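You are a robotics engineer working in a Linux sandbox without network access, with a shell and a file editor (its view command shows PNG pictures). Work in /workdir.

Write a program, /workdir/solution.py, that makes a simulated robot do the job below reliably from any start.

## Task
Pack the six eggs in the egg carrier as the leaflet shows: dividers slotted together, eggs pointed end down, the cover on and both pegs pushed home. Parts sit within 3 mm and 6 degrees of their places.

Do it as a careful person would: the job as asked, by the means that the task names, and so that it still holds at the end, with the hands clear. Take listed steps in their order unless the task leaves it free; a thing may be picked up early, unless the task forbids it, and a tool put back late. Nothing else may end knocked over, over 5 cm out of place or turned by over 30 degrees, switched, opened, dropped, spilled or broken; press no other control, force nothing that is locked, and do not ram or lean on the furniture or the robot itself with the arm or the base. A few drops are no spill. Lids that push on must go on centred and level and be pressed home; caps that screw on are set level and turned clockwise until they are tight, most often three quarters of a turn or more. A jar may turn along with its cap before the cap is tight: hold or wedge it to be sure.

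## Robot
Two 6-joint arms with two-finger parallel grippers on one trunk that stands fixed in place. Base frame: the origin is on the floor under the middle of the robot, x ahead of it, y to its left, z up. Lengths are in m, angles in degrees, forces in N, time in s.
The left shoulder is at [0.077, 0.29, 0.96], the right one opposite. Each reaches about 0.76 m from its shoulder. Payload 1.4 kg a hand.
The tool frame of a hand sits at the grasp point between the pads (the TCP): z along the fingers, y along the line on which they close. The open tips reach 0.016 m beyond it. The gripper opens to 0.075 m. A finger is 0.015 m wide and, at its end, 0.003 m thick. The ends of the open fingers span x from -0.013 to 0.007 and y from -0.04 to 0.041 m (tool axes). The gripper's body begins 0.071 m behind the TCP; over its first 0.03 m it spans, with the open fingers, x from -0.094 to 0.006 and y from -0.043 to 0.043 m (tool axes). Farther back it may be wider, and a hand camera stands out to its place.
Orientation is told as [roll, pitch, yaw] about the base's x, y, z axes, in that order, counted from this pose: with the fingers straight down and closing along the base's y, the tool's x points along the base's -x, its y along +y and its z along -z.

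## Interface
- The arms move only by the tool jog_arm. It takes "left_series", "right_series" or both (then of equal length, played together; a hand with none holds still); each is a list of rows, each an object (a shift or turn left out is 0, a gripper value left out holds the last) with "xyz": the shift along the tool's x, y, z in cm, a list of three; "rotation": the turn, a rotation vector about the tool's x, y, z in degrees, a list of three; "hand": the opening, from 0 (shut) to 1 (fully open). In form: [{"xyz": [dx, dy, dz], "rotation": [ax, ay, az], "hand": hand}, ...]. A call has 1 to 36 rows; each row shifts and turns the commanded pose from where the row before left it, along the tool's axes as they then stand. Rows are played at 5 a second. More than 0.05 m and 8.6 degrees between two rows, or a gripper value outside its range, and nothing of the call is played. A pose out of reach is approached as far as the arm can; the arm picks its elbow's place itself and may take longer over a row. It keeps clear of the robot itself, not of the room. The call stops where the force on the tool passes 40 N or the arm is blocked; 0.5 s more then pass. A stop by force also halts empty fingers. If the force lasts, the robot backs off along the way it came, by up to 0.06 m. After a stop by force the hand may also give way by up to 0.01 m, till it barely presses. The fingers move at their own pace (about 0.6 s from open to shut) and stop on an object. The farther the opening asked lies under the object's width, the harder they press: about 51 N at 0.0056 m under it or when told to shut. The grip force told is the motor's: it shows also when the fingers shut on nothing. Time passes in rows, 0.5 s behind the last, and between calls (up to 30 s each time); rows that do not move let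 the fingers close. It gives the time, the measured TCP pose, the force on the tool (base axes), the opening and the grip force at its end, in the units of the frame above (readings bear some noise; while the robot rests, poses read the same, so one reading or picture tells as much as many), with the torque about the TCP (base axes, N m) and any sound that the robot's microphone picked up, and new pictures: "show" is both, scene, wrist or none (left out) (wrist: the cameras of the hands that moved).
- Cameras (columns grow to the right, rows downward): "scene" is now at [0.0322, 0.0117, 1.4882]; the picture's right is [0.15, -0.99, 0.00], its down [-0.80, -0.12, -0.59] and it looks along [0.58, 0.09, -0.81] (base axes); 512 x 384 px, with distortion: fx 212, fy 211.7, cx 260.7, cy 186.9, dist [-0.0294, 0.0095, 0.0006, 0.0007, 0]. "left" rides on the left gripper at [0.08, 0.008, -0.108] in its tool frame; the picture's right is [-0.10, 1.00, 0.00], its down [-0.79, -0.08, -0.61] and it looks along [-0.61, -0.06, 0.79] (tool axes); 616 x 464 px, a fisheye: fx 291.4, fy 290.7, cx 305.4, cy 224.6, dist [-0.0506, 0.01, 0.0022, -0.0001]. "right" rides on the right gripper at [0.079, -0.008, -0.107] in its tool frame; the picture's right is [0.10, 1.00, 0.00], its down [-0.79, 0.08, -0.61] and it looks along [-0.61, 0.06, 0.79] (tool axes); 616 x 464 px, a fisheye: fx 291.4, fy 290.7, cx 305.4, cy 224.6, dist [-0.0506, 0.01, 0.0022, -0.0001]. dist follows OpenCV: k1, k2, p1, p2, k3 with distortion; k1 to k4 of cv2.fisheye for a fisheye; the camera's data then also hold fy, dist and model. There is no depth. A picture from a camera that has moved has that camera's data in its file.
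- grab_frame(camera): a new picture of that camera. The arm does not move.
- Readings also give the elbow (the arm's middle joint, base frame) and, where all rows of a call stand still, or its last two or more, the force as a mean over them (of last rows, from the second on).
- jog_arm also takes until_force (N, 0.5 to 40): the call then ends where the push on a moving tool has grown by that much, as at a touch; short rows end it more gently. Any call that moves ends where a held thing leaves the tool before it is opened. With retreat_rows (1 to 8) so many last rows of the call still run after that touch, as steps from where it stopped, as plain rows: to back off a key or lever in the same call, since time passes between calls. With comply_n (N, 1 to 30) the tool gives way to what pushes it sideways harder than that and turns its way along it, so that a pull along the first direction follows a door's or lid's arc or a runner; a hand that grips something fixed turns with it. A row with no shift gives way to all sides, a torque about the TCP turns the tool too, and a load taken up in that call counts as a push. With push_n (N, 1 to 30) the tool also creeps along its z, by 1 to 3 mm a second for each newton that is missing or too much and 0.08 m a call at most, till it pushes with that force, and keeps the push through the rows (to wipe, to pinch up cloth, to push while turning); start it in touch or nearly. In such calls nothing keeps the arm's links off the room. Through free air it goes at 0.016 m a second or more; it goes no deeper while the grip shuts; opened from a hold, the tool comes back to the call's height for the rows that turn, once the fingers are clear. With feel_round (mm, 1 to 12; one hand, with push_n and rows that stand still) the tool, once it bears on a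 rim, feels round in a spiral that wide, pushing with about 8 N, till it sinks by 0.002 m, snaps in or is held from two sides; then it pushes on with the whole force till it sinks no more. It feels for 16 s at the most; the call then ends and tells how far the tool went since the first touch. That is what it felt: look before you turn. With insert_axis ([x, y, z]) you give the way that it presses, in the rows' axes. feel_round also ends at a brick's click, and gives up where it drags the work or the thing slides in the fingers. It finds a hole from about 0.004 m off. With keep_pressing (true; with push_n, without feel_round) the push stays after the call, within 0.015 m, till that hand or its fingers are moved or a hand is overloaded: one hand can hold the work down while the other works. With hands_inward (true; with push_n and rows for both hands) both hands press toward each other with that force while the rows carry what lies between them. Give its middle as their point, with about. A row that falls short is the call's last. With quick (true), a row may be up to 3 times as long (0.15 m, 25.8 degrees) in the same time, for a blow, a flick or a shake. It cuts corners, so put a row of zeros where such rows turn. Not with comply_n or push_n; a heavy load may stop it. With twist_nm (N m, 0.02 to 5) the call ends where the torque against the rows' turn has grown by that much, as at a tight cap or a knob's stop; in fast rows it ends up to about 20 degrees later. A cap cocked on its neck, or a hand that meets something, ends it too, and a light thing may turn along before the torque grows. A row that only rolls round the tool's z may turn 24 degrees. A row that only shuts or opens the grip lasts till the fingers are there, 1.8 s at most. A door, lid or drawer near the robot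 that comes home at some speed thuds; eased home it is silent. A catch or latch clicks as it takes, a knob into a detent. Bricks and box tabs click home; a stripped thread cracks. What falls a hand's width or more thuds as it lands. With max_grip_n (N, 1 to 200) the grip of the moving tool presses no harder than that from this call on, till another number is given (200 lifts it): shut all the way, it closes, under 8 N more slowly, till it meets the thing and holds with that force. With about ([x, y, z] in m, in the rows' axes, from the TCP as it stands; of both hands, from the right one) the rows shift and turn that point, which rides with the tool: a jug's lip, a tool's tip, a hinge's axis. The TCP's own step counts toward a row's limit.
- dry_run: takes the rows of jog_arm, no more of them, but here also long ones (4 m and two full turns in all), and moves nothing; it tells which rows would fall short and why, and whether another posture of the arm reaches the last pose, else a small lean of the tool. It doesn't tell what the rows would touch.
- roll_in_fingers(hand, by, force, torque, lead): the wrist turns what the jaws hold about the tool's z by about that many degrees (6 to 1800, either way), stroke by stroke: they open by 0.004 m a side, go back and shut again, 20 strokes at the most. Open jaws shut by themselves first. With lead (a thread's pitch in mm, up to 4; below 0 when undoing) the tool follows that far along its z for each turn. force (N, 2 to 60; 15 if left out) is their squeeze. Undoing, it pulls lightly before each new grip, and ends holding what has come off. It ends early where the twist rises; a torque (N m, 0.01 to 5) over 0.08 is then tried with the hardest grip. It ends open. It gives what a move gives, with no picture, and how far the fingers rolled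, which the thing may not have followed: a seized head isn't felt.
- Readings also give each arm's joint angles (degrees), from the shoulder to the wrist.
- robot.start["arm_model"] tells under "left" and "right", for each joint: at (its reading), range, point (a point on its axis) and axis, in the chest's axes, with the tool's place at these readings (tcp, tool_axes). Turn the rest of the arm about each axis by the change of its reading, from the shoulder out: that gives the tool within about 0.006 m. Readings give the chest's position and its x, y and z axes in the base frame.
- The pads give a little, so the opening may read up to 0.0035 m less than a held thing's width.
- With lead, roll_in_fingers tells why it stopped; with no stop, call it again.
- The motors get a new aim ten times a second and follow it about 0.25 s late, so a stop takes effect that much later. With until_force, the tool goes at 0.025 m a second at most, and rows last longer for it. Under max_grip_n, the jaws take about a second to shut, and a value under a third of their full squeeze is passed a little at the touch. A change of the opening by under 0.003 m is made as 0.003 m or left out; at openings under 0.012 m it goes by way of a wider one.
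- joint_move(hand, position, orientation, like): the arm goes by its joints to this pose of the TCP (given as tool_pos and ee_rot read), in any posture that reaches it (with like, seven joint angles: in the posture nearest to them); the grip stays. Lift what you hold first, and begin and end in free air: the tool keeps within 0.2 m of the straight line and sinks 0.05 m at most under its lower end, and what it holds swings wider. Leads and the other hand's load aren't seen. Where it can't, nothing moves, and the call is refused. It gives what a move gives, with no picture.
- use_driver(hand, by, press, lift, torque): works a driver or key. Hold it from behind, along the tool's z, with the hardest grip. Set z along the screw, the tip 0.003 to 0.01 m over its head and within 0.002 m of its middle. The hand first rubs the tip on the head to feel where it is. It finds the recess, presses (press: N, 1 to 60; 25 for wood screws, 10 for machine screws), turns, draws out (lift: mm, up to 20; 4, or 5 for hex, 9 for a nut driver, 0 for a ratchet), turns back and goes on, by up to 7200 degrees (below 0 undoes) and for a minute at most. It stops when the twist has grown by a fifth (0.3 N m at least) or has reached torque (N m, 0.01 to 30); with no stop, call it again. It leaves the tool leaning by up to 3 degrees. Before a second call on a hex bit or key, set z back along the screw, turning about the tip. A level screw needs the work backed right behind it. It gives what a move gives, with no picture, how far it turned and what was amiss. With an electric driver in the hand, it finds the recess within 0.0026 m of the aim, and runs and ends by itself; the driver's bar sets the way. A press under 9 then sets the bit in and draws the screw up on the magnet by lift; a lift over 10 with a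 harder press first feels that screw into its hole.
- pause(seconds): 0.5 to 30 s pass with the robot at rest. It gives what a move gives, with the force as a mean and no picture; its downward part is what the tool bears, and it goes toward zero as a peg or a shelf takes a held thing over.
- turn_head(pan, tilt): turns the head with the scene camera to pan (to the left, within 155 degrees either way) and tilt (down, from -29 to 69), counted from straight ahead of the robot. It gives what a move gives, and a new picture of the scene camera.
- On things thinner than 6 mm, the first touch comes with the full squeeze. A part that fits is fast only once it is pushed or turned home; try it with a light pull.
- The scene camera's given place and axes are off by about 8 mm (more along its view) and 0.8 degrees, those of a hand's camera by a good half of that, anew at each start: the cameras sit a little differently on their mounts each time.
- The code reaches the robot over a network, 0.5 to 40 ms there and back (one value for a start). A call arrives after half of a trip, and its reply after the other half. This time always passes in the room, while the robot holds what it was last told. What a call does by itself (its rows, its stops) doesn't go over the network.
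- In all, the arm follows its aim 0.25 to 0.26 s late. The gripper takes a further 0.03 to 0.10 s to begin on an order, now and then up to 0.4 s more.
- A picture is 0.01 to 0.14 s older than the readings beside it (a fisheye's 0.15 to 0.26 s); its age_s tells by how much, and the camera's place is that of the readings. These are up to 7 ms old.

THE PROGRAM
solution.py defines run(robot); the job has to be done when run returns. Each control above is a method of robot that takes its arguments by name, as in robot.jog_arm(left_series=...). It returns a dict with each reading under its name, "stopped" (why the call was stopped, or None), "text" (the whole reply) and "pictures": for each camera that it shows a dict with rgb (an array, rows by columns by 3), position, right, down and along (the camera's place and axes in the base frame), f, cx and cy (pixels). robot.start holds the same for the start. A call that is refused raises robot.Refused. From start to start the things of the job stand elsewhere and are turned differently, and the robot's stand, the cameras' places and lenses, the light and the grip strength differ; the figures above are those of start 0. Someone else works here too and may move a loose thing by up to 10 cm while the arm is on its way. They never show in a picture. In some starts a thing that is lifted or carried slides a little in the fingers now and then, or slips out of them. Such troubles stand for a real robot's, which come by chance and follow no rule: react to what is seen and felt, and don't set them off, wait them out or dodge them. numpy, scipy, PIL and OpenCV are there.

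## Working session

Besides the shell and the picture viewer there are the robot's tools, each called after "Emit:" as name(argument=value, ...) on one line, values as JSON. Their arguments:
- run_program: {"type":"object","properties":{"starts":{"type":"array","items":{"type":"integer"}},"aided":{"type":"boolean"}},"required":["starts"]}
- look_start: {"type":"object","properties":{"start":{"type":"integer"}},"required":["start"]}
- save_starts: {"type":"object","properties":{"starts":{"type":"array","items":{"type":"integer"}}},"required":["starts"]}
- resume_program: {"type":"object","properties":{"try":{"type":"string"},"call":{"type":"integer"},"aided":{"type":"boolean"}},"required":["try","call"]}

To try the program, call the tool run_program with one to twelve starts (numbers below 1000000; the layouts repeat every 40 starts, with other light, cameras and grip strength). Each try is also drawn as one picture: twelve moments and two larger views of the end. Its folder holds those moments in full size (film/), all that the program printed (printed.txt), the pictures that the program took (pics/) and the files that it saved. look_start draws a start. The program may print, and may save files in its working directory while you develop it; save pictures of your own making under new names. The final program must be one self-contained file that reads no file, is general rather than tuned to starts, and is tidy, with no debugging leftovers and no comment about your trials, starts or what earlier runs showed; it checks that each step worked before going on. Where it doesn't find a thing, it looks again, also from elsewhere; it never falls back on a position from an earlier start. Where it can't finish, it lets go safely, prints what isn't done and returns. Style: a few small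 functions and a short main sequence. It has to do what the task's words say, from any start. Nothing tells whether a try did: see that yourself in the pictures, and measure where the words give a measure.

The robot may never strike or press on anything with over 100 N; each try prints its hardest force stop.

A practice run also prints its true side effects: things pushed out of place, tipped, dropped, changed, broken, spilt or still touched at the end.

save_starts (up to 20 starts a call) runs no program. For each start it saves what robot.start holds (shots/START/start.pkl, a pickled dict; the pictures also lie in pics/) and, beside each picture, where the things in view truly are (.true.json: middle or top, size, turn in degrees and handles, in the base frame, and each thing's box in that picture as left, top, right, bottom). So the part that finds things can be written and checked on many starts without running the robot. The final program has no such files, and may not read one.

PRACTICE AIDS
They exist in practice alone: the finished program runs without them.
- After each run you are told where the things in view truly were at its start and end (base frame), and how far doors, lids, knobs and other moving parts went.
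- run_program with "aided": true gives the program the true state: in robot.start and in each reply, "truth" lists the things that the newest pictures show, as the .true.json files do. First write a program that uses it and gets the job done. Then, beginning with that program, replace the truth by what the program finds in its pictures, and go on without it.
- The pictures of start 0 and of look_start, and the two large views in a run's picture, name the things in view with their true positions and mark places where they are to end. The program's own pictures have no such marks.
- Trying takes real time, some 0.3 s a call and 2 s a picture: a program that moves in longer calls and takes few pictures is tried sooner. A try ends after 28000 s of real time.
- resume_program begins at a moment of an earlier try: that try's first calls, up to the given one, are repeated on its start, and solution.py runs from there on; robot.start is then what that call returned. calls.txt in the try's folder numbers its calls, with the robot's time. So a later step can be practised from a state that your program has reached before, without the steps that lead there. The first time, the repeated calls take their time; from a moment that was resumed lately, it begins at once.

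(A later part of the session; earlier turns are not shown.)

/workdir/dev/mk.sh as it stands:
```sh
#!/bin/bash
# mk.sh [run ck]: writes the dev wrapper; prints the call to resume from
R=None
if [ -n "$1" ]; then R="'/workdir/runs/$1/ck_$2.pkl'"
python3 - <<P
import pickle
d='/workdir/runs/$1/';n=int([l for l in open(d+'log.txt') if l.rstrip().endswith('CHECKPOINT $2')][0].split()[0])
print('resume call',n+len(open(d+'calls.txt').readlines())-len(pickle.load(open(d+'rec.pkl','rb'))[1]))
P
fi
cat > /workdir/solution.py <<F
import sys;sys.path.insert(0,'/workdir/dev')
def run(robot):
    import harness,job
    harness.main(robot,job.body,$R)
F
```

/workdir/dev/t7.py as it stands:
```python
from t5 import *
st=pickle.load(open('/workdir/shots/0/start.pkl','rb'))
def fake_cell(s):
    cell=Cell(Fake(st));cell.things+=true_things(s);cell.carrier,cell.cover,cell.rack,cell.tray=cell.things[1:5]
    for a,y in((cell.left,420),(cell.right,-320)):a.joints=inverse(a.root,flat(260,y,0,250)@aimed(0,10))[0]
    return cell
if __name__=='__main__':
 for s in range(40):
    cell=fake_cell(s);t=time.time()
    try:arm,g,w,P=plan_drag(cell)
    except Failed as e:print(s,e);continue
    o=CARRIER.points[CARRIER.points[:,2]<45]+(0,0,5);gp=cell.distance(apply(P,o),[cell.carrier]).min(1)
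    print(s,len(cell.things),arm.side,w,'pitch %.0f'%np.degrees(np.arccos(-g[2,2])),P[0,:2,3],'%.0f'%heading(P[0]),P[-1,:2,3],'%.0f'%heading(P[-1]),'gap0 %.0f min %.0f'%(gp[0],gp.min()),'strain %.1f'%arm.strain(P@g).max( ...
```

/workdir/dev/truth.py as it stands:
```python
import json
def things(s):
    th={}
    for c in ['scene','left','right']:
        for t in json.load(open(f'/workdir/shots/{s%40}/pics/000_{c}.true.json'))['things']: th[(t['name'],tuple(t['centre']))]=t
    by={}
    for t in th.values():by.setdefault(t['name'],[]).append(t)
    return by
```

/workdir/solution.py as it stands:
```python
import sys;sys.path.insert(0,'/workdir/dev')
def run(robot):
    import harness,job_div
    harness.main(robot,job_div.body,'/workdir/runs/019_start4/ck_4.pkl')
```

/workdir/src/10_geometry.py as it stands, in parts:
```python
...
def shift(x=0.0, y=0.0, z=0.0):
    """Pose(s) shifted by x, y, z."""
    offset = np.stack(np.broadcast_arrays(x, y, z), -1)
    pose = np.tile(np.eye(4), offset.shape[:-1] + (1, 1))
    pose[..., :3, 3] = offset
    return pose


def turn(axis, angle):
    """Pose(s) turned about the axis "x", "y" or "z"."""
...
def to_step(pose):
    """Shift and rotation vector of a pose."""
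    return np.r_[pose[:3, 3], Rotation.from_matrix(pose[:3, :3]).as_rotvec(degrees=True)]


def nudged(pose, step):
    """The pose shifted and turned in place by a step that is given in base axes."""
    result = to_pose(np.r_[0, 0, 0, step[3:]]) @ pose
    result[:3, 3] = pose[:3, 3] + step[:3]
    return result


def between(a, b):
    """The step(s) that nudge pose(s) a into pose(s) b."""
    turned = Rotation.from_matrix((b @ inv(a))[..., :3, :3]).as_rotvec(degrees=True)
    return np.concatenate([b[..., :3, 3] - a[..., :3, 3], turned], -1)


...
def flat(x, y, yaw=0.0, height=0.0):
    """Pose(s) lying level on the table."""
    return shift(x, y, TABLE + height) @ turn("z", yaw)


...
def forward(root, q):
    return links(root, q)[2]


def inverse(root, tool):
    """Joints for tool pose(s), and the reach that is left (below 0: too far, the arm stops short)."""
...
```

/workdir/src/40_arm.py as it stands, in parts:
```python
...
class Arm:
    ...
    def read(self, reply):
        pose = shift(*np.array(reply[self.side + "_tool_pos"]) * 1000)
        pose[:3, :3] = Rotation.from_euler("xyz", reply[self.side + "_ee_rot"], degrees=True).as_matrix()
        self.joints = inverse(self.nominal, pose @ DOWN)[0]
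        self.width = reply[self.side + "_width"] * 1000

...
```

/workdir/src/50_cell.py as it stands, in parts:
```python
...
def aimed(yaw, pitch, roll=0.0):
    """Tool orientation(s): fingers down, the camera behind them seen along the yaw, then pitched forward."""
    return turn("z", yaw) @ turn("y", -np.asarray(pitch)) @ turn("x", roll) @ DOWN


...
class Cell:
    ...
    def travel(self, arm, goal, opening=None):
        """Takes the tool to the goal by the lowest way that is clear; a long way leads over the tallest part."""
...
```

View /workdir/start0/pics/000_scene.png

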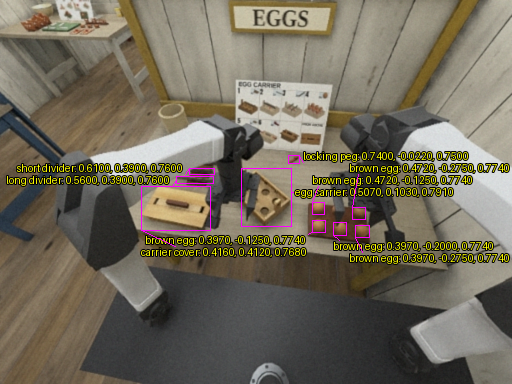

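```bash
cd /workdir; cat tab.py; python3 tab.py | cut -c1-200; cat dev/a3.py; ls runs
```

```text
import json,glob
for s in range(40):
    th={}
    for c in ['scene','left','right']:
        for t in json.load(open(f'shots/{s}/pics/000_{c}.true.json'))['things']:
            th[(t['name'],tuple(t['centre']))]=t
    print('---',s)
    by={}
    for (n,c),t in th.items():
        by.setdefault(n,[]).append(t)
    for n,l in by.items():
        print('  ',n, ' | '.join('%.3f %.3f %.3f y%d t%d'%(*t['centre'],t['yaw'],t['tilt']) for t in l), set(tuple(t['size']) for t in l), set(k for t in l for k in t)-{'name','centre','size','yaw','tilt','foot_top_z','box'} or '')
--- 0
   egg carrier 0.507 0.103 0.791 y50 t0 {(0.206, 0.14, 0.102)} 
   long divider 0.560 0.390 0.760 y-90 t0 {(0.184, 0.003, 0.024)} 
   short divider 0.610 0.390 0.760 y-90 t0 | 0.660 0.390 0.760 y-90 t0 {(0.122, 0.003, 0.024)} 
   brown egg 0.397 -0.125 0.774 y-90 t0 | 0.472 -0.125 0.774 y-90 t0 | 0.397 -0.200 0.774 y-90 t0 | 0.472 -0.200 0.774 y-90 t0 | 0.397 -0.275 0.774 y-90 t0 | 0.472 -0.275 0.774 y-90 t0 {(0.043, 0.043,
   carrier cover 0.416 0.412 0.768 y-94 t0 {(0.252, 0.14, 0.056)} 
   locking peg 0.740 -0.022 0.750 y-47 t0 | 0.579 -0.261 0.750 y-110 t0 {(0.05, 0.014, 0.02)} 
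--- 1
   egg carrier 0.532 0.185 0.791 y-123 t0 {(0.206, 0.14, 0.102)} 
   long divider 0.510 0.490 0.760 y-90 t0 {(0.184, 0.003, 0.024)} 
   short divider 0.560 0.490 0.760 y-90 t0 | 0.610 0.490 0.760 y-90 t0 {(0.122, 0.003, 0.024)} 
   brown egg 0.347 -0.025 0.774 y-90 t0 | 0.534 -0.038 0.768 y23 t0 | 0.347 -0.100 0.774 y-90 t0 | 0.422 -0.100 0.774 y-90 t0 | 0.412 -0.253 0.768 y-151 t0 | 0.422 -0.175 0.774 y-90 t0 {(0.043, 0.043,
   carrier cover 0.389 0.484 0.768 y80 t0 {(0.252, 0.14, 0.056)} 
   locking peg 0.617 -0.010 0.750 y119 t0 | 0.517 -0.190 0.750 y-58 t0 {(0.05, 0.014, 0.02)} 
--- 2
   egg carrier 0.479 0.166 0.791 y-172 t0 {(0.206, 0.14, 0.102)} 
   long divider 0.460 0.440 0.760 y-90 t0 {(0.184, 0.003, 0.024)} 
   short divider 0.510 0.440 0.760 y-90 t0 | 0.560 0.440 0.760 y-90 t0 {(0.122, 0.003, 0.024)} 
   brown egg 0.297 -0.075 0.774 y-90 t0 | 0.517 0.012 0.768 y145 t0 | 0.297 -0.150 0.774 y-90 t0 | 0.372 -0.150 0.774 y-90 t0 | 0.297 -0.225 0.774 y-90 t0 | 0.372 -0.225 0.774 y-90 t0 {(0.043, 0.043, 
   carrier cover 0.319 0.429 0.768 y-111 t0 {(0.252, 0.14, 0.056)} 
   locking peg 0.496 -0.078 0.750 y77 t0 | 0.475 -0.248 0.750 y-75 t0 {(0.05, 0.014, 0.02)} 
   leaflet 0.742 0.047 0.873 y-98 t0 {(0.42, 0.193, 0.265)} 
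--- 3
   egg carrier 0.399 -0.029 0.791 y-21 t0 {(0.206, 0.14, 0.102)} 
   long divider 0.460 0.290 0.760 y-90 t0 {(0.184, 0.003, 0.024)} 
   short divider 0.510 0.290 0.760 y-90 t0 | 0.560 0.290 0.760 y-90 t0 {(0.122, 0.003, 0.024)} 
   brown egg 0.297 -0.225 0.774 y-90 t0 | 0.372 -0.225 0.774 y-90 t0 | 0.297 -0.300 0.774 y-90 t0 | 0.372 -0.300 0.774 y-90 t0 | 0.297 -0.375 0.774 y-90 t0 | 0.372 -0.375 0.774 y-90 t0 {(0.043, 0.043,
   carrier cover 0.315 0.404 0.768 y-104 t0 {(0.252, 0.14, 0.056)} 
   locking peg 0.587 -0.150 0.750 y50 t0 | 0.448 -0.393 0.750 y-95 t0 {(0.05, 0.014, 0.02)} 
--- 4
   egg carrier 0.553 0.156 0.791 y-52 t0 {(0.206, 0.14, 0.102)} 
   long divider 0.560 0.440 0.760 y-90 t0 {(0.184, 0.003, 0.024)} 
   short divider 0.610 0.440 0.760 y-90 t0 | 0.660 0.440 0.760 y-90 t0 {(0.122, 0.003, 0.024)} 
   brown egg 0.397 -0.075 0.774 y-90 t0 | 0.472 -0.075 0.774 y-90 t0 | 0.397 -0.150 0.774 y-90 t0 | 0.472 -0.150 0.774 y-90 t0 | 0.397 -0.225 0.774 y-90 t0 | 0.472 -0.225 0.774 y-90 t0 {(0.043, 0.043,
   carrier cover 0.411 0.432 0.768 y85 t0 {(0.252, 0.14, 0.056)} 
   locking peg 0.653 -0.041 0.750 y-86 t0 | 0.614 -0.177 0.750 y-70 t0 {(0.05, 0.014, 0.02)} 
--- 5
   egg carrier 0.494 0.030 0.791 y169 t0 {(0.206, 0.14, 0.102)} 
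   long divider 0.560 0.340 0.760 y-90 t0 {(0.184, 0.003, 0.024)} 
   short divider 0.610 0.340 0.760 y-90 t0 | 0.660 0.340 0.760 y-90 t0 {(0.122, 0.003, 0.024)} 
   brown egg 0.397 -0.175 0.774 y-90 t0 | 0.472 -0.175 0.774 y-90 t0 | 0.397 -0.250 0.774 y-90 t0 | 0.472 -0.250 0.774 y-90 t0 | 0.560 -0.407 0.768 y106 t0 | 0.472 -0.325 0.774 y-90 t0 {(0.043, 0.043,
   carrier cover 0.443 0.294 0.768 y-93 t0 {(0.252, 0.14, 0.056)} 
   locking peg 0.543 -0.101 0.750 y73 t0 | 0.588 -0.234 0.750 y-88 t0 {(0.05, 0.014, 0.02)} 
--- 6
   egg carrier 0.554 0.059 0.791 y-145 t0 {(0.206, 0.14, 0.102)} 
   long divider 0.560 0.390 0.760 y-90 t0 {(0.184, 0.003, 0.024)} 
   short divider 0.610 0.390 0.760 y-90 t0 | 0.660 0.390 0.760 y-90 t0 {(0.122, 0.003, 0.024)} 
   brown egg 0.397 -0.125 0.774 y-90 t0 | 0.472 -0.125 0.774 y-90 t0 | 0.397 -0.200 0.774 y-90 t0 | 0.472 -0.200 0.774 y-90 t0 | 0.397 -0.275 0.774 y-90 t0 | 0.472 -0.275 0.774 y-90 t0 {(0.043, 0.043,
   carrier cover 0.437 0.427 0.768 y-100 t0 {(0.252, 0.14, 0.056)} 
   locking peg 0.563 -0.133 0.750 y-105 t0 | 0.564 -0.266 0.750 y135 t0 {(0.05, 0.014, 0.02)} 
--- 7
   egg carrier 0.493 0.088 0.791 y74 t0 {(0.206, 0.14, 0.102)} 
   long divider 0.510 0.390 0.760 y-90 t0 {(0.184, 0.003, 0.024)} 
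   short divider 0.560 0.390 0.760 y-90 t0 | 0.610 0.390 0.760 y-90 t0 {(0.122, 0.003, 0.024)} 
   brown egg 0.347 -0.125 0.774 y-90 t0 | 0.505 -0.108 0.768 y114 t0 | 0.347 -0.200 0.774 y-90 t0 | 0.422 -0.200 0.774 y-90 t0 | 0.347 -0.275 0.774 y-90 t0 | 0.422 -0.275 0.774 y-90 t0 {(0.043, 0.043,
   carrier cover 0.387 0.463 0.768 y75 t0 {(0.252, 0.14, 0.056)} 
   locking peg 0.661 -0.087 0.750 y21 t0 | 0.627 -0.205 0.750 y-90 t0 {(0.05, 0.014, 0.02)} 
--- 8
   egg carrier 0.466 0.039 0.791 y-162 t0 {(0.206, 0.14, 0.102)} 
   long divider 0.460 0.390 0.760 y-90 t0 {(0.184, 0.003, 0.024)} 
   short divider 0.510 0.390 0.760 y-90 t0 | 0.560 0.390 0.760 y-90 t0 {(0.122, 0.003, 0.024)} 
   brown egg 0.297 -0.125 0.774 y-90 t0 | 0.372 -0.125 0.774 y-90 t0 | 0.297 -0.200 0.774 y-90 t0 | 0.372 -0.200 0.774 y-90 t0 | 0.297 -0.275 0.774 y-90 t0 | 0.372 -0.275 0.774 y-90 t0 {(0.043, 0.043,
   carrier cover 0.337 0.331 0.768 y-100 t0 {(0.252, 0.14, 0.056)} 
   locking peg 0.460 -0.134 0.750 y49 t0 | 0.538 -0.256 0.750 y-124 t0 {(0.05, 0.014, 0.02)} 
--- 9
   egg carrier 0.463 0.078 0.791 y52 t0 {(0.206, 0.14, 0.102)} 
   long divider 0.510 0.340 0.760 y-90 t0 {(0.184, 0.003, 0.024)} 
   short divider 0.560 0.340 0.760 y-90 t0 | 0.610 0.340 0.760 y-90 t0 {(0.122, 0.003, 0.024)} 
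   brown egg 0.347 -0.175 0.774 y-90 t0 | 0.422 -0.175 0.774 y-90 t0 | 0.347 -0.250 0.774 y-90 t0 | 0.422 -0.250 0.774 y-90 t0 | 0.347 -0.325 0.774 y-90 t0 | 0.422 -0.325 0.774 y-90 t0 {(0.043, 0.043,
   carrier cover 0.372 0.383 0.768 y78 t0 {(0.252, 0.14, 0.056)} 
   locking peg 0.539 -0.238 0.750 y-120 t0 | 0.561 -0.342 0.750 y150 t0 {(0.05, 0.014, 0.02)} 
--- 10
   egg carrier 0.525 0.041 0.791 y130 t0 {(0.206, 0.14, 0.102)} 
   long divider 0.510 0.340 0.760 y-90 t0 {(0.184, 0.003, 0.024)} 
   short divider 0.560 0.340 0.760 y-90 t0 | 0.610 0.340 0.760 y-90 t0 {(0.122, 0.003, 0.024)} 
   brown egg 0.347 -0.175 0.774 y-90 t0 | 0.422 -0.175 0.774 y-90 t0 | 0.347 -0.250 0.774 y-90 t0 | 0.422 -0.250 0.774 y-90 t0 | 0.347 -0.325 0.774 y-90 t0 | 0.422 -0.325 0.774 y-90 t0 {(0.043, 0.043,
   carrier cover 0.367 0.352 0.768 y77 t0 {(0.252, 0.14, 0.056)} 
   locking peg 0.520 -0.166 0.750 y-39 t0 | 0.611 -0.208 0.750 y-103 t0 {(0.05, 0.014, 0.02)} 
--- 11
   egg carrier 0.541 0.118 0.791 y73 t0 {(0.206, 0.14, 0.102)} 
   long divider 0.560 0.440 0.760 y-90 t0 {(0.184, 0.003, 0.024)} 
   short divider 0.610 0.440 0.760 y-90 t0 | 0.660 0.440 0.760 y-90 t0 {(0.122, 0.003, 0.024)} 
   brown egg 0.397 -0.075 0.774 y-90 t0 | 0.591 -0.109 0.768 y1 t0 | 0.397 -0.150 0.774 y-90 t0 | 0.472 -0.150 0.774 y-90 t0 | 0.397 -0.225 0.774 y-90 t0 | 0.472 -0.225 0.774 y-90 t0 {(0.043, 0.043, 0
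   carrier cover 0.408 0.390 0.768 y-86 t0 {(0.252, 0.14, 0.056)} 
   locking peg 0.543 -0.198 0.750 y92 t0 | 0.727 -0.278 0.750 y137 t0 {(0.05, 0.014, 0.02)} 
--- 12
   egg carrier 0.447 0.162 0.791 y-108 t0 {(0.206, 0.14, 0.102)} 
   long divider 0.510 0.440 0.760 y-90 t0 {(0.184, 0.003, 0.024)} 
   short divider 0.560 0.440 0.760 y-90 t0 | 0.610 0.440 0.760 y-90 t0 {(0.122, 0.003, 0.024)} 
   brown egg 0.347 -0.075 0.774 y-90 t0 | 0.422 -0.075 0.774 y-90 t0 | 0.347 -0.150 0.774 y-90 t0 | 0.422 -0.150 0.774 y-90 t0 | 0.348 -0.285 0.768 y-148 t0 | 0.422 -0.225 0.774 y-90 t0 {(0.043, 0.043
   carrier cover 0.381 0.451 0.768 y-93 t0 {(0.252, 0.14, 0.056)} 
   locking peg 0.573 -0.029 0.750 y160 t0 | 0.571 -0.134 0.750 y102 t0 {(0.05, 0.014, 0.02)} 
--- 13
   egg carrier 0.554 0.133 0.791 y44 t0 {(0.206, 0.14, 0.102)} 
   long divider 0.560 0.440 0.760 y-90 t0 {(0.184, 0.003, 0.024)} 
   short divider 0.610 0.440 0.760 y-90 t0 | 0.660 0.440 0.760 y-90 t0 {(0.122, 0.003, 0.024)} 
   brown egg 0.397 -0.075 0.774 y-90 t0 | 0.472 -0.075 0.774 y-90 t0 | 0.397 -0.150 0.774 y-90 t0 | 0.472 -0.150 0.774 y-90 t0 | 0.397 -0.225 0.774 y-90 t0 | 0.472 -0.225 0.774 y-90 t0 {(0.043, 0.043,
   carrier cover 0.407 0.443 0.768 y-87 t0 {(0.252, 0.14, 0.056)} 
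   locking peg 0.658 -0.028 0.750 y-156 t0 | 0.593 -0.188 0.750 y-84 t0 {(0.05, 0.014, 0.02)} 
--- 14
   egg carrier 0.404 0.103 0.791 y177 t0 {(0.206, 0.14, 0.102)} 
   long divider 0.410 0.440 0.760 y-90 t0 {(0.184, 0.003, 0.024)} 
   short divider 0.460 0.440 0.760 y-90 t0 | 0.510 0.440 0.760 y-90 t0 {(0.122, 0.003, 0.024)} 
   brown egg 0.247 -0.075 0.774 y-90 t0 | 0.322 -0.075 0.774 y-90 t0 | 0.247 -0.150 0.774 y-90 t0 | 0.322 -0.150 0.774 y-90 t0 | 0.247 -0.225 0.774 y-90 t0 | 0.322 -0.225 0.774 y-90 t0 {(0.043, 0.043,
   carrier cover 0.289 0.506 0.768 y-101 t0 {(0.252, 0.14, 0.056)} 
   locking peg 0.434 -0.120 0.750 y68 t0 | 0.442 -0.296 0.750 y-154 t0 {(0.05, 0.014, 0.02)} 
--- 15
   egg carrier 0.401 0.015 0.791 y-76 t0 {(0.206, 0.14, 0.102)} 
   long divider 0.460 0.290 0.760 y-90 t0 {(0.184, 0.003, 0.024)} 
   short divider 0.510 0.290 0.760 y-90 t0 | 0.560 0.290 0.760 y-90 t0 {(0.122, 0.003, 0.024)} 
   brown egg 0.297 -0.225 0.774 y-90 t0 | 0.372 -0.225 0.774 y-90 t0 | 0.297 -0.300 0.774 y-90 t0 | 0.372 -0.300 0.774 y-90 t0 | 0.281 -0.511 0.768 y173 t0 | 0.372 -0.375 0.774 y-90 t0 {(0.043, 0.043,
   carrier cover 0.346 0.381 0.768 y98 t0 {(0.252, 0.14, 0.056)} 
   locking peg 0.561 -0.219 0.750 y-128 t0 | 0.558 -0.322 0.750 y-145 t0 {(0.05, 0.014, 0.02)} 
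--- 16
   egg carrier 0.485 0.181 0.791 y35 t0 {(0.206, 0.14, 0.102)} 
   long divider 0.460 0.490 0.760 y-90 t0 {(0.184, 0.003, 0.024)} 
   short divider 0.510 0.490 0.760 y-90 t0 | 0.560 0.490 0.760 y-90 t0 {(0.122, 0.003, 0.024)} 
   brown egg 0.297 -0.025 0.774 y-90 t0 | 0.372 -0.025 0.774 y-90 t0 | 0.297 -0.100 0.774 y-90 t0 | 0.372 -0.100 0.774 y-90 t0 | 0.297 -0.175 0.774 y-90 t0 | 0.372 -0.175 0.774 y-90 t0 {(0.043, 0.043,
   carrier cover 0.328 0.497 0.768 y100 t0 {(0.252, 0.14, 0.056)} 
   locking peg 0.472 -0.008 0.750 y-97 t0 | 0.546 -0.077 0.750 y-72 t0 {(0.05, 0.014, 0.02)} 
--- 17
   egg carrier 0.455 -0.003 0.791 y-118 t0 {(0.206, 0.14, 0.102)} 
   long divider 0.460 0.290 0.760 y-90 t0 {(0.184, 0.003, 0.024)} 
   short divider 0.510 0.290 0.760 y-90 t0 | 0.560 0.290 0.760 y-90 t0 {(0.122, 0.003, 0.024)} 
   brown egg 0.297 -0.225 0.774 y-90 t0 | 0.372 -0.225 0.774 y-90 t0 | 0.297 -0.300 0.774 y-90 t0 | 0.372 -0.300 0.774 y-90 t0 | 0.297 -0.375 0.774 y-90 t0 | 0.372 -0.375 0.774 y-90 t0 {(0.043, 0.043,
   carrier cover 0.322 0.315 0.768 y98 t0 {(0.252, 0.14, 0.056)} 
   locking peg 0.522 -0.245 0.750 y-117 t0 | 0.530 -0.327 0.750 y-161 t0 {(0.05, 0.014, 0.02)} 
--- 18
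   egg carrier 0.487 0.130 0.791 y5 t0 {(0.206, 0.14, 0.102)} 
   long divider 0.460 0.440 0.760 y-90 t0 {(0.184, 0.003, 0.024)} 
   short divider 0.510 0.440 0.760 y-90 t0 | 0.560 0.440 0.760 y-90 t0 {(0.122, 0.003, 0.024)} 
   brown egg 0.298 -0.075 0.774 y-90 t0 | 0.451 -0.029 0.768 y-9 t0 | 0.298 -0.150 0.774 y-90 t0 | 0.373 -0.150 0.774 y-90 t0 | 0.297 -0.225 0.774 y-90 t0 | 0.372 -0.225 0.774 y-90 t0 {(0.043, 0.043, 
   carrier cover 0.336 0.414 0.768 y-79 t0 {(0.252, 0.14, 0.056)} 
   locking peg 0.526 -0.134 0.750 y37 t0 | 0.452 -0.225 0.750 y-109 t0 {(0.05, 0.014, 0.02)} 
--- 19
   egg carrier 0.363 0.173 0.791 y31 t0 {(0.206, 0.14, 0.102)} 
   long divider 0.410 0.490 0.760 y-90 t0 {(0.184, 0.003, 0.024)} 
   short divider 0.460 0.490 0.760 y-90 t0 | 0.510 0.490 0.760 y-90 t0 {(0.122, 0.003, 0.024)} 
   brown egg 0.247 -0.025 0.774 y-90 t0 | 0.322 -0.025 0.774 y-90 t0 | 0.247 -0.100 0.774 y-90 t0 | 0.322 -0.100 0.774 y-90 t0 | 0.247 -0.175 0.774 y-90 t0 | 0.322 -0.175 0.774 y-90 t0 {(0.043, 0.043,
   carrier cover 0.269 0.472 0.768 y-86 t0 {(0.252, 0.14, 0.056)} 
   locking peg 0.439 0.004 0.750 y105 t0 | 0.438 -0.067 0.750 y-118 t0 {(0.05, 0.014, 0.02)} 
   leaflet 0.663 0.022 0.873 y-74 t0 {(0.42, 0.193, 0.265)} 
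--- 20
   egg carrier 0.570 0.043 0.791 y-164 t0 {(0.206, 0.14, 0.102)} 
   long divider 0.560 0.340 0.760 y-90 t0 {(0.184, 0.003, 0.024)} 
   short divider 0.610 0.340 0.760 y-90 t0 | 0.660 0.340 0.760 y-90 t0 {(0.122, 0.003, 0.024)} 
   brown egg 0.397 -0.175 0.774 y-90 t0 | 0.472 -0.175 0.774 y-90 t0 | 0.397 -0.250 0.774 y-90 t0 | 0.472 -0.250 0.774 y-90 t0 | 0.397 -0.325 0.774 y-90 t0 | 0.472 -0.325 0.774 y-90 t0 {(0.043, 0.043,
   carrier cover 0.408 0.288 0.768 y-90 t0 {(0.252, 0.14, 0.056)} 
   locking peg 0.702 -0.106 0.750 y158 t0 | 0.554 -0.212 0.750 y-70 t0 {(0.05, 0.014, 0.02)} 
--- 21
   egg carrier 0.572 0.038 0.791 y-174 t0 {(0.206, 0.14, 0.102)} 
   long divider 0.560 0.340 0.760 y-90 t0 {(0.184, 0.003, 0.024)} 
   short divider 0.610 0.340 0.760 y-90 t0 | 0.660 0.340 0.760 y-90 t0 {(0.122, 0.003, 0.024)} 
   brown egg 0.397 -0.175 0.774 y-90 t0 | 0.653 -0.141 0.768 y-11 t0 | 0.397 -0.250 0.774 y-90 t0 | 0.472 -0.250 0.774 y-90 t0 | 0.405 -0.391 0.768 y-156 t0 | 0.472 -0.325 0.774 y-90 t0 {(0.043, 0.043
   carrier cover 0.451 0.295 0.768 y-90 t0 {(0.252, 0.14, 0.056)} 
   locking peg 0.539 -0.123 0.750 y90 t0 | 0.551 -0.293 0.750 y-147 t0 {(0.05, 0.014, 0.02)} 
--- 22
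   egg carrier 0.358 0.151 0.791 y-139 t0 {(0.206, 0.14, 0.102)} 
   long divider 0.410 0.440 0.760 y-90 t0 {(0.184, 0.003, 0.024)} 
   short divider 0.460 0.440 0.760 y-90 t0 | 0.510 0.440 0.760 y-90 t0 {(0.122, 0.003, 0.024)} 
   brown egg 0.247 -0.075 0.774 y-90 t0 | 0.419 -0.053 0.768 y170 t0 | 0.247 -0.150 0.774 y-90 t0 | 0.322 -0.150 0.774 y-90 t0 | 0.247 -0.225 0.774 y-90 t0 | 0.322 -0.225 0.774 y-90 t0 {(0.043, 0.043,
   carrier cover 0.293 0.431 0.768 y80 t0 {(0.252, 0.14, 0.056)} 
   locking peg 0.505 -0.024 0.750 y-166 t0 | 0.411 -0.219 0.750 y103 t0 {(0.05, 0.014, 0.02)} 
   leaflet 0.708 0.038 0.873 y-84 t0 {(0.42, 0.193, 0.265)} 
--- 23
   egg carrier 0.466 0.030 0.791 y158 t0 {(0.206, 0.14, 0.102)} 
   long divider 0.510 0.340 0.760 y-90 t0 {(0.184, 0.003, 0.024)} 
   short divider 0.560 0.340 0.760 y-90 t0 | 0.610 0.340 0.760 y-90 t0 {(0.122, 0.003, 0.024)} 
   brown egg 0.347 -0.175 0.774 y-90 t0 | 0.422 -0.175 0.774 y-90 t0 | 0.347 -0.250 0.774 y-90 t0 | 0.422 -0.250 0.774 y-90 t0 | 0.487 -0.439 0.768 y16 t0 | 0.422 -0.325 0.774 y-90 t0 {(0.043, 0.043, 
   carrier cover 0.373 0.322 0.768 y103 t0 {(0.252, 0.14, 0.056)} 
   locking peg 0.537 -0.142 0.750 y133 t0 | 0.511 -0.360 0.750 y-35 t0 {(0.05, 0.014, 0.02)} 
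   leaflet 0.740 0.000 0.873 y-99 t0 {(0.42, 0.193, 0.265)} 
--- 24
   egg carrier 0.504 0.083 0.791 y13 t0 {(0.206, 0.14, 0.102)} 
   long divider 0.560 0.390 0.760 y-90 t0 {(0.184, 0.003, 0.024)} 
   short divider 0.610 0.390 0.760 y-90 t0 | 0.660 0.390 0.760 y-90 t0 {(0.122, 0.003, 0.024)} 
   brown egg 0.397 -0.125 0.774 y-90 t0 | 0.472 -0.125 0.774 y-90 t0 | 0.397 -0.200 0.774 y-90 t0 | 0.472 -0.200 0.774 y-90 t0 | 0.397 -0.275 0.774 y-90 t0 | 0.472 -0.275 0.774 y-90 t0 {(0.043, 0.043,
   carrier cover 0.435 0.419 0.768 y-78 t0 {(0.252, 0.14, 0.056)} 
   locking peg 0.585 -0.110 0.750 y39 t0 | 0.649 -0.244 0.750 y-101 t0 {(0.05, 0.014, 0.02)} 
--- 25
   egg carrier 0.396 0.040 0.791 y5 t0 {(0.206, 0.14, 0.102)} 
   long divider 0.460 0.340 0.760 y-90 t0 {(0.184, 0.003, 0.024)} 
   short divider 0.510 0.340 0.760 y-90 t0 | 0.560 0.340 0.760 y-90 t0 {(0.122, 0.003, 0.024)} 
   brown egg 0.297 -0.175 0.774 y-90 t0 | 0.427 -0.164 0.768 y164 t0 | 0.297 -0.250 0.774 y-90 t0 | 0.372 -0.250 0.774 y-90 t0 | 0.297 -0.325 0.774 y-90 t0 | 0.372 -0.325 0.774 y-90 t0 {(0.043, 0.043,
   carrier cover 0.327 0.312 0.768 y-102 t0 {(0.252, 0.14, 0.056)} 
   locking peg 0.488 -0.225 0.750 y-7 t0 | 0.488 -0.409 0.750 y-18 t0 {(0.05, 0.014, 0.02)} 
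--- 26
   egg carrier 0.418 0.182 0.791 y-86 t0 {(0.206, 0.14, 0.102)} 
   long divider 0.460 0.440 0.760 y-90 t0 {(0.184, 0.003, 0.024)} 
   short divider 0.510 0.440 0.760 y-90 t0 | 0.560 0.440 0.760 y-90 t0 {(0.122, 0.003, 0.024)} 
   brown egg 0.297 -0.075 0.774 y-90 t0 | 0.372 -0.075 0.774 y-90 t0 | 0.297 -0.150 0.774 y-90 t0 | 0.372 -0.150 0.774 y-90 t0 | 0.297 -0.225 0.774 y-90 t0 | 0.372 -0.225 0.774 y-90 t0 {(0.043, 0.043,
   carrier cover 0.309 0.505 0.768 y-86 t0 {(0.252, 0.14, 0.056)} 
   locking peg 0.525 0.023 0.750 y-143 t0 | 0.567 -0.223 0.750 y-112 t0 {(0.05, 0.014, 0.02)} 
--- 27
   egg carrier 0.309 0.025 0.791 y-11 t0 {(0.206, 0.14, 0.102)} 
   long divider 0.410 0.340 0.760 y-90 t0 {(0.184, 0.003, 0.024)} 
   short divider 0.460 0.340 0.760 y-90 t0 | 0.510 0.340 0.760 y-90 t0 {(0.122, 0.003, 0.024)} 
   brown egg 0.247 -0.175 0.774 y-90 t0 | 0.322 -0.175 0.774 y-90 t0 | 0.247 -0.250 0.774 y-90 t0 | 0.322 -0.250 0.774 y-90 t0 | 0.247 -0.325 0.774 y-90 t0 | 0.322 -0.325 0.774 y-90 t0 {(0.043, 0.043,
   carrier cover 0.288 0.300 0.768 y96 t0 {(0.252, 0.14, 0.056)} 
   locking peg 0.437 -0.170 0.750 y92 t0 | 0.420 -0.322 0.750 y108 t0 {(0.05, 0.014, 0.02)} 
   leaflet 0.617 -0.025 0.873 y-82 t0 {(0.42, 0.193, 0.265)} 
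--- 28
   egg carrier 0.424 0.081 0.791 y-13 t0 {(0.206, 0.14, 0.102)} 
   long divider 0.510 0.340 0.760 y-90 t0 {(0.184, 0.003, 0.024)} 
   short divider 0.560 0.340 0.760 y-90 t0 | 0.610 0.340 0.760 y-90 t0 {(0.122, 0.003, 0.024)} 
   brown egg 0.347 -0.175 0.774 y-90 t0 | 0.422 -0.175 0.774 y-90 t0 | 0.347 -0.250 0.774 y-90 t0 | 0.422 -0.250 0.774 y-90 t0 | 0.469 -0.473 0.768 y59 t0 | 0.422 -0.325 0.774 y-90 t0 {(0.043, 0.043, 
   carrier cover 0.385 0.371 0.768 y-92 t0 {(0.252, 0.14, 0.056)} 
   locking peg 0.459 -0.090 0.750 y-81 t0 | 0.494 -0.361 0.750 y77 t0 {(0.05, 0.014, 0.02)} 
--- 29
   egg carrier 0.528 0.159 0.791 y-44 t0 {(0.206, 0.14, 0.102)} 
   long divider 0.560 0.440 0.760 y-90 t0 {(0.184, 0.003, 0.024)} 
   short divider 0.610 0.440 0.760 y-90 t0 | 0.660 0.440 0.760 y-90 t0 {(0.122, 0.003, 0.024)} 
   brown egg 0.397 -0.075 0.774 y-90 t0 | 0.472 -0.075 0.774 y-90 t0 | 0.397 -0.150 0.774 y-90 t0 | 0.472 -0.150 0.774 y-90 t0 | 0.515 -0.319 0.768 y-114 t0 | 0.472 -0.225 0.774 y-90 t0 {(0.043, 0.043
   carrier cover 0.419 0.474 0.768 y-95 t0 {(0.252, 0.14, 0.056)} 
   locking peg 0.549 -0.104 0.750 y115 t0 | 0.681 -0.174 0.750 y-66 t0 {(0.05, 0.014, 0.02)} 
--- 30
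   egg carrier 0.481 0.049 0.791 y34 t0 {(0.206, 0.14, 0.102)} 
   long divider 0.510 0.390 0.760 y-90 t0 {(0.184, 0.003, 0.024)} 
   short divider 0.560 0.390 0.760 y-90 t0 | 0.610 0.390 0.760 y-90 t0 {(0.122, 0.003, 0.024)} 
   brown egg 0.347 -0.125 0.774 y-90 t0 | 0.422 -0.125 0.774 y-90 t0 | 0.347 -0.200 0.774 y-90 t0 | 0.422 -0.200 0.774 y-90 t0 | 0.479 -0.424 0.768 y118 t0 | 0.583 -0.365 0.768 y35 t0 {(0.043, 0.043, 
   carrier cover 0.368 0.329 0.768 y-94 t0 {(0.252, 0.14, 0.056)} 
   locking peg 0.625 -0.117 0.750 y131 t0 | 0.509 -0.302 0.750 y98 t0 {(0.05, 0.014, 0.02)} 
--- 31
   egg carrier 0.468 0.196 0.791 y-164 t0 {(0.206, 0.14, 0.102)} 
   long divider 0.460 0.440 0.760 y-90 t0 {(0.184, 0.003, 0.024)} 
   short divider 0.510 0.440 0.760 y-90 t0 | 0.560 0.440 0.760 y-90 t0 {(0.122, 0.003, 0.024)} 
   brown egg 0.297 -0.075 0.774 y-90 t0 | 0.427 -0.039 0.768 y-6 t0 | 0.297 -0.150 0.774 y-90 t0 | 0.372 -0.150 0.774 y-90 t0 | 0.391 -0.345 0.768 y-111 t0 | 0.372 -0.225 0.774 y-90 t0 {(0.043, 0.043,
   carrier cover 0.345 0.452 0.768 y-98 t0 {(0.252, 0.14, 0.056)} 
   locking peg 0.582 -0.044 0.750 y-99 t0 | 0.546 -0.251 0.750 y38 t0 {(0.05, 0.014, 0.02)} 
--- 32
   egg carrier 0.404 0.049 0.791 y-137 t0 {(0.206, 0.14, 0.102)} 
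   long divider 0.410 0.340 0.760 y-90 t0 {(0.184, 0.003, 0.024)} 
   short divider 0.460 0.340 0.760 y-90 t0 | 0.510 0.340 0.760 y-90 t0 {(0.122, 0.003, 0.024)} 
   brown egg 0.247 -0.175 0.774 y-90 t0 | 0.322 -0.175 0.774 y-90 t0 | 0.247 -0.250 0.774 y-90 t0 | 0.322 -0.250 0.774 y-90 t0 | 0.247 -0.325 0.774 y-90 t0 | 0.322 -0.325 0.774 y-90 t0 {(0.043, 0.043,
   carrier cover 0.260 0.344 0.768 y-90 t0 {(0.252, 0.14, 0.056)} 
   locking peg 0.512 -0.158 0.750 y32 t0 | 0.447 -0.182 0.750 y-63 t0 {(0.05, 0.014, 0.02)} 
   leaflet 0.697 -0.008 0.873 y-103 t0 {(0.42, 0.193, 0.265)} 
--- 33
   egg carrier 0.455 0.169 0.791 y-38 t0 {(0.206, 0.14, 0.102)} 
   long divider 0.460 0.440 0.760 y-90 t0 {(0.184, 0.003, 0.024)} 
   short divider 0.510 0.440 0.760 y-90 t0 | 0.560 0.440 0.760 y-90 t0 {(0.122, 0.003, 0.024)} 
   brown egg 0.298 -0.075 0.774 y-90 t0 | 0.373 -0.075 0.774 y-90 t0 | 0.298 -0.150 0.774 y-90 t0 | 0.373 -0.150 0.774 y-90 t0 | 0.318 -0.330 0.768 y-4 t0 | 0.429 -0.279 0.768 y28 t0 {(0.043, 0.043, 0
   carrier cover 0.319 0.481 0.768 y-85 t0 {(0.252, 0.14, 0.056)} 
   locking peg 0.505 -0.060 0.750 y147 t0 | 0.506 -0.134 0.750 y-60 t0 {(0.05, 0.014, 0.02)} 
   leaflet 0.730 -0.006 0.873 y-82 t0 {(0.42, 0.193, 0.265)} 
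--- 34
   egg carrier 0.446 -0.043 0.791 y-118 t0 {(0.206, 0.14, 0.102)} 
   long divider 0.510 0.290 0.760 y-90 t0 {(0.184, 0.003, 0.024)} 
   short divider 0.560 0.290 0.760 y-90 t0 | 0.610 0.290 0.760 y-90 t0 {(0.122, 0.003, 0.024)} 
   brown egg 0.347 -0.225 0.774 y-90 t0 | 0.422 -0.225 0.774 y-90 t0 | 0.347 -0.300 0.774 y-90 t0 | 0.422 -0.300 0.774 y-90 t0 | 0.456 -0.451 0.768 y71 t0 | 0.474 -0.376 0.768 y-178 t0 {(0.043, 0.043,
   carrier cover 0.374 0.283 0.768 y-82 t0 {(0.252, 0.14, 0.056)} 
   locking peg 0.603 -0.249 0.750 y-160 t0 | 0.557 -0.398 0.750 y-34 t0 {(0.05, 0.014, 0.02)} 
--- 35
   egg carrier 0.392 0.090 0.791 y159 t0 {(0.206, 0.14, 0.102)} 
   long divider 0.460 0.390 0.760 y-90 t0 {(0.184, 0.003, 0.024)} 
   short divider 0.510 0.390 0.760 y-90 t0 | 0.560 0.390 0.760 y-90 t0 {(0.122, 0.003, 0.024)} 
   brown egg 0.297 -0.125 0.774 y-90 t0 | 0.372 -0.125 0.774 y-90 t0 | 0.297 -0.200 0.774 y-90 t0 | 0.372 -0.200 0.774 y-90 t0 | 0.470 -0.333 0.768 y-14 t0 | 0.495 -0.215 0.768 y180 t0 {(0.043, 0.043,
   carrier cover 0.330 0.490 0.768 y-103 t0 {(0.252, 0.14, 0.056)} 
   locking peg 0.542 -0.142 0.750 y175 t0 | 0.568 -0.205 0.750 y13 t0 {(0.05, 0.014, 0.02)} 
--- 36
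   egg carrier 0.479 0.021 0.791 y36 t0 {(0.206, 0.14, 0.102)} 
   long divider 0.560 0.340 0.760 y-90 t0 {(0.184, 0.003, 0.024)} 
   short divider 0.610 0.340 0.760 y-90 t0 | 0.660 0.340 0.760 y-90 t0 {(0.122, 0.003, 0.024)} 
   brown egg 0.397 -0.175 0.774 y-90 t0 | 0.472 -0.175 0.774 y-90 t0 | 0.397 -0.250 0.774 y-90 t0 | 0.472 -0.250 0.774 y-90 t0 | 0.397 -0.325 0.774 y-90 t0 | 0.472 -0.325 0.774 y-90 t0 {(0.043, 0.043,
   carrier cover 0.406 0.319 0.768 y-93 t0 {(0.252, 0.14, 0.056)} 
   locking peg 0.709 -0.185 0.750 y180 t0 | 0.586 -0.180 0.750 y-129 t0 {(0.05, 0.014, 0.02)} 
--- 37
   egg carrier 0.542 0.169 0.791 y7 t0 {(0.206, 0.14, 0.102)} 
   long divider 0.560 0.440 0.760 y-90 t0 {(0.184, 0.003, 0.024)} 
   short divider 0.610 0.440 0.760 y-90 t0 | 0.660 0.440 0.760 y-90 t0 {(0.122, 0.003, 0.024)} 
   brown egg 0.397 -0.075 0.774 y-90 t0 | 0.472 -0.075 0.774 y-90 t0 | 0.397 -0.150 0.774 y-90 t0 | 0.472 -0.150 0.774 y-90 t0 | 0.397 -0.225 0.774 y-90 t0 | 0.472 -0.225 0.774 y-90 t0 {(0.043, 0.043,
   carrier cover 0.426 0.483 0.768 y-100 t0 {(0.252, 0.14, 0.056)} 
   locking peg 0.651 0.027 0.750 y-79 t0 | 0.622 -0.169 0.750 y-35 t0 {(0.05, 0.014, 0.02)} 
--- 38
   egg carrier 0.510 0.234 0.791 y-138 t0 {(0.206, 0.14, 0.102)} 
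   long divider 0.460 0.490 0.760 y-90 t0 {(0.184, 0.003, 0.024)} 
   short divider 0.510 0.490 0.760 y-90 t0 | 0.560 0.490 0.760 y-90 t0 {(0.122, 0.003, 0.024)} 
   brown egg 0.298 -0.025 0.774 y-90 t0 | 0.489 0.050 0.768 y-159 t0 | 0.298 -0.100 0.774 y-90 t0 | 0.373 -0.100 0.774 y-90 t0 | 0.297 -0.175 0.774 y-90 t0 | 0.372 -0.175 0.774 y-90 t0 {(0.043, 0.043,
   carrier cover 0.325 0.528 0.768 y-79 t0 {(0.252, 0.14, 0.056)} 
   locking peg 0.599 0.007 0.750 y-72 t0 | 0.478 -0.171 0.750 y16 t0 {(0.05, 0.014, 0.02)} 
--- 39
   egg carrier 0.452 0.174 0.791 y89 t0 {(0.206, 0.14, 0.102)} 
   long divider 0.460 0.440 0.760 y-90 t0 {(0.184, 0.003, 0.024)} 
   short divider 0.510 0.440 0.760 y-90 t0 | 0.560 0.440 0.760 y-90 t0 {(0.122, 0.003, 0.024)} 
   brown egg 0.297 -0.075 0.774 y-90 t0 | 0.372 -0.075 0.774 y-90 t0 | 0.297 -0.150 0.774 y-90 t0 | 0.372 -0.150 0.774 y-90 t0 | 0.284 -0.317 0.768 y-69 t0 | 0.372 -0.225 0.774 y-90 t0 {(0.043, 0.043,
   carrier cover 0.338 0.476 0.768 y-100 t0 {(0.252, 0.14, 0.056)} 
   locking peg 0.478 -0.059 0.750 y-142 t0 | 0.631 -0.167 0.750 y-90 t0 {(0.05, 0.014, 0.02)} 
   leaflet 0.698 0.116 0.873 y-77 t0 {(0.42, 0.193, 0.265)} 
from t7 import *
for s in range(40):
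    cell=fake_cell(s);C=cell.carrier;C.pose=plan_drag(cell)[3][-1];r=[]
    D=[Thing('divider',a,b,cell.rack) for a,b in RACK_SLOTS]
    for d,seat in zip(D,DIVIDER_SEATS):
        arm,g,se=plan_divider(cell,d,seat);r.append('r%d p%d a%d y%d'%(*np.degrees(np.arcsin(g[[1,0],2])).round(),(g@shift(*PAD))[0,3],np.sign((d.pose@g)[1,0])))
    print(s,cell.rack.pose[:2,3].round(),'cov',cell.cover.pose[:2,3].round(),'car',C.pose[:2,3].round(),*r,sep='  ')
002_start1
004_start14
005_start22
006_start27
007_start2
008_start0
008_start14
008_start16
008_start21
008_start34
008_start38
009_start3
009_start9
010_start0
010_start22
011_start22
012_start0
012_start22
012_start37
013_start22
013_start37
014_start22
015_start22
016_start22
017_start22
018_start22
019_start1
019_start2
019_start3
019_start4
019_start5
019_start6
020_start4
021_start4
022_start4
023_start4
024_start4
025_start4
026_start4
027_start4
028_start4
029_start4
```

```bash
cd /workdir; cat > dev/job_reach.py <<'E'
import lib,harness as H,json
from lib import *
def body(robot,cell):
    arm=cell.left
    print('root',arm.root.round(1),'off',arm.offsets.round(1))
    cell.travel(arm,flat(590,400,0,100)@aimed(90,0)@turn('x',0.)if 0 else shift(580,400,840)@turn('y',-15.)@aimed(90,0))
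    for i in range(26):
        aim=nudged(arm.command,np.array([3.,0,0,0,0,0]));step=to_step(inv(arm.command)@aim);arm.command=aim
        r=robot.jog_arm(left_series=[{'xyz':(step[:3]/10).tolist()},{},{}]);arm.read(r)
        q,sp=inverse(arm.nominal,aim)
        print('%.1f'%sp,q[1:4].round(1),r['left_joint angles'],between(aim,forward(arm.nominal,arm.joints)).round(1),r['stopped'],r['text'][:0])
    print(r['text'])
E
dev/mk.sh 019_start4 4; sed -i 's/job\b/job_reach/g' solution.py; cat solution.py; cat dev/lib.py | head -20
```

```text
resume call 349
import sys;sys.path.insert(0,'/workdir/dev')
def run(robot):
    import harness,job_reach
    harness.main(robot,job_reach.body,'/workdir/runs/019_start4/ck_4.pkl')
import glob,pickle,time,json,sys,os
from PIL import Image
exec(''.join(open(f).read() for f in sorted(glob.glob('/workdir/src/*.py'))),globals())
np.set_printoptions(precision=2,suppress=True,linewidth=200)
class Fake:
    def __init__(s,start):s.start=start
def draw(view,things,others=(),sc=1.5,crop=(0,0,616,350),text=''):
    im=cv2.resize(view.rgb,None,fx=sc,fy=sc,interpolation=cv2.INTER_CUBIC)
    im=255*np.clip(im/(view.arm.white.mean()*1.45 if view.arm.white is not None else 255),0,1)**.8
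    im*=cv2.resize(view.free,(im.shape[1],im.shape[0]),interpolation=0)[...,None]*.25+.75;im=im.astype(np.uint8);allp=[]
    for t in things:
        P,D=view.outline(t,others)
        if len(P)==0:continue
        uv=view.project(P);o=view.find_edges(uv,view.normals(P,D),2);allp.append(uv)
        for (u,v),e in zip(uv,o):cv2.circle(im,(int((u+.5)*sc*4-2),int((v+.5)*sc*4-2)),4,(0,255,0) if abs(e)<1.1 else (0,120,255),-1,cv2.LINE_AA,2)
    if crop is None:
        c=allp[0].mean(0);crop=(c[0]-75,c[1]-55,c[0]+75,c[1]+55)
    im=np.ascontiguousarray(im[max(0,int(crop[1]*sc)):int(crop[3]*sc),max(0,int(crop[0]*sc)):int(crop[2]*sc)][::-1,::-1])
    cv2.putText(im,text,(3,14),0,.45,(255,255,0));return im
def sheet(ims,cols,out='/workdir/pics/m.png'):
```

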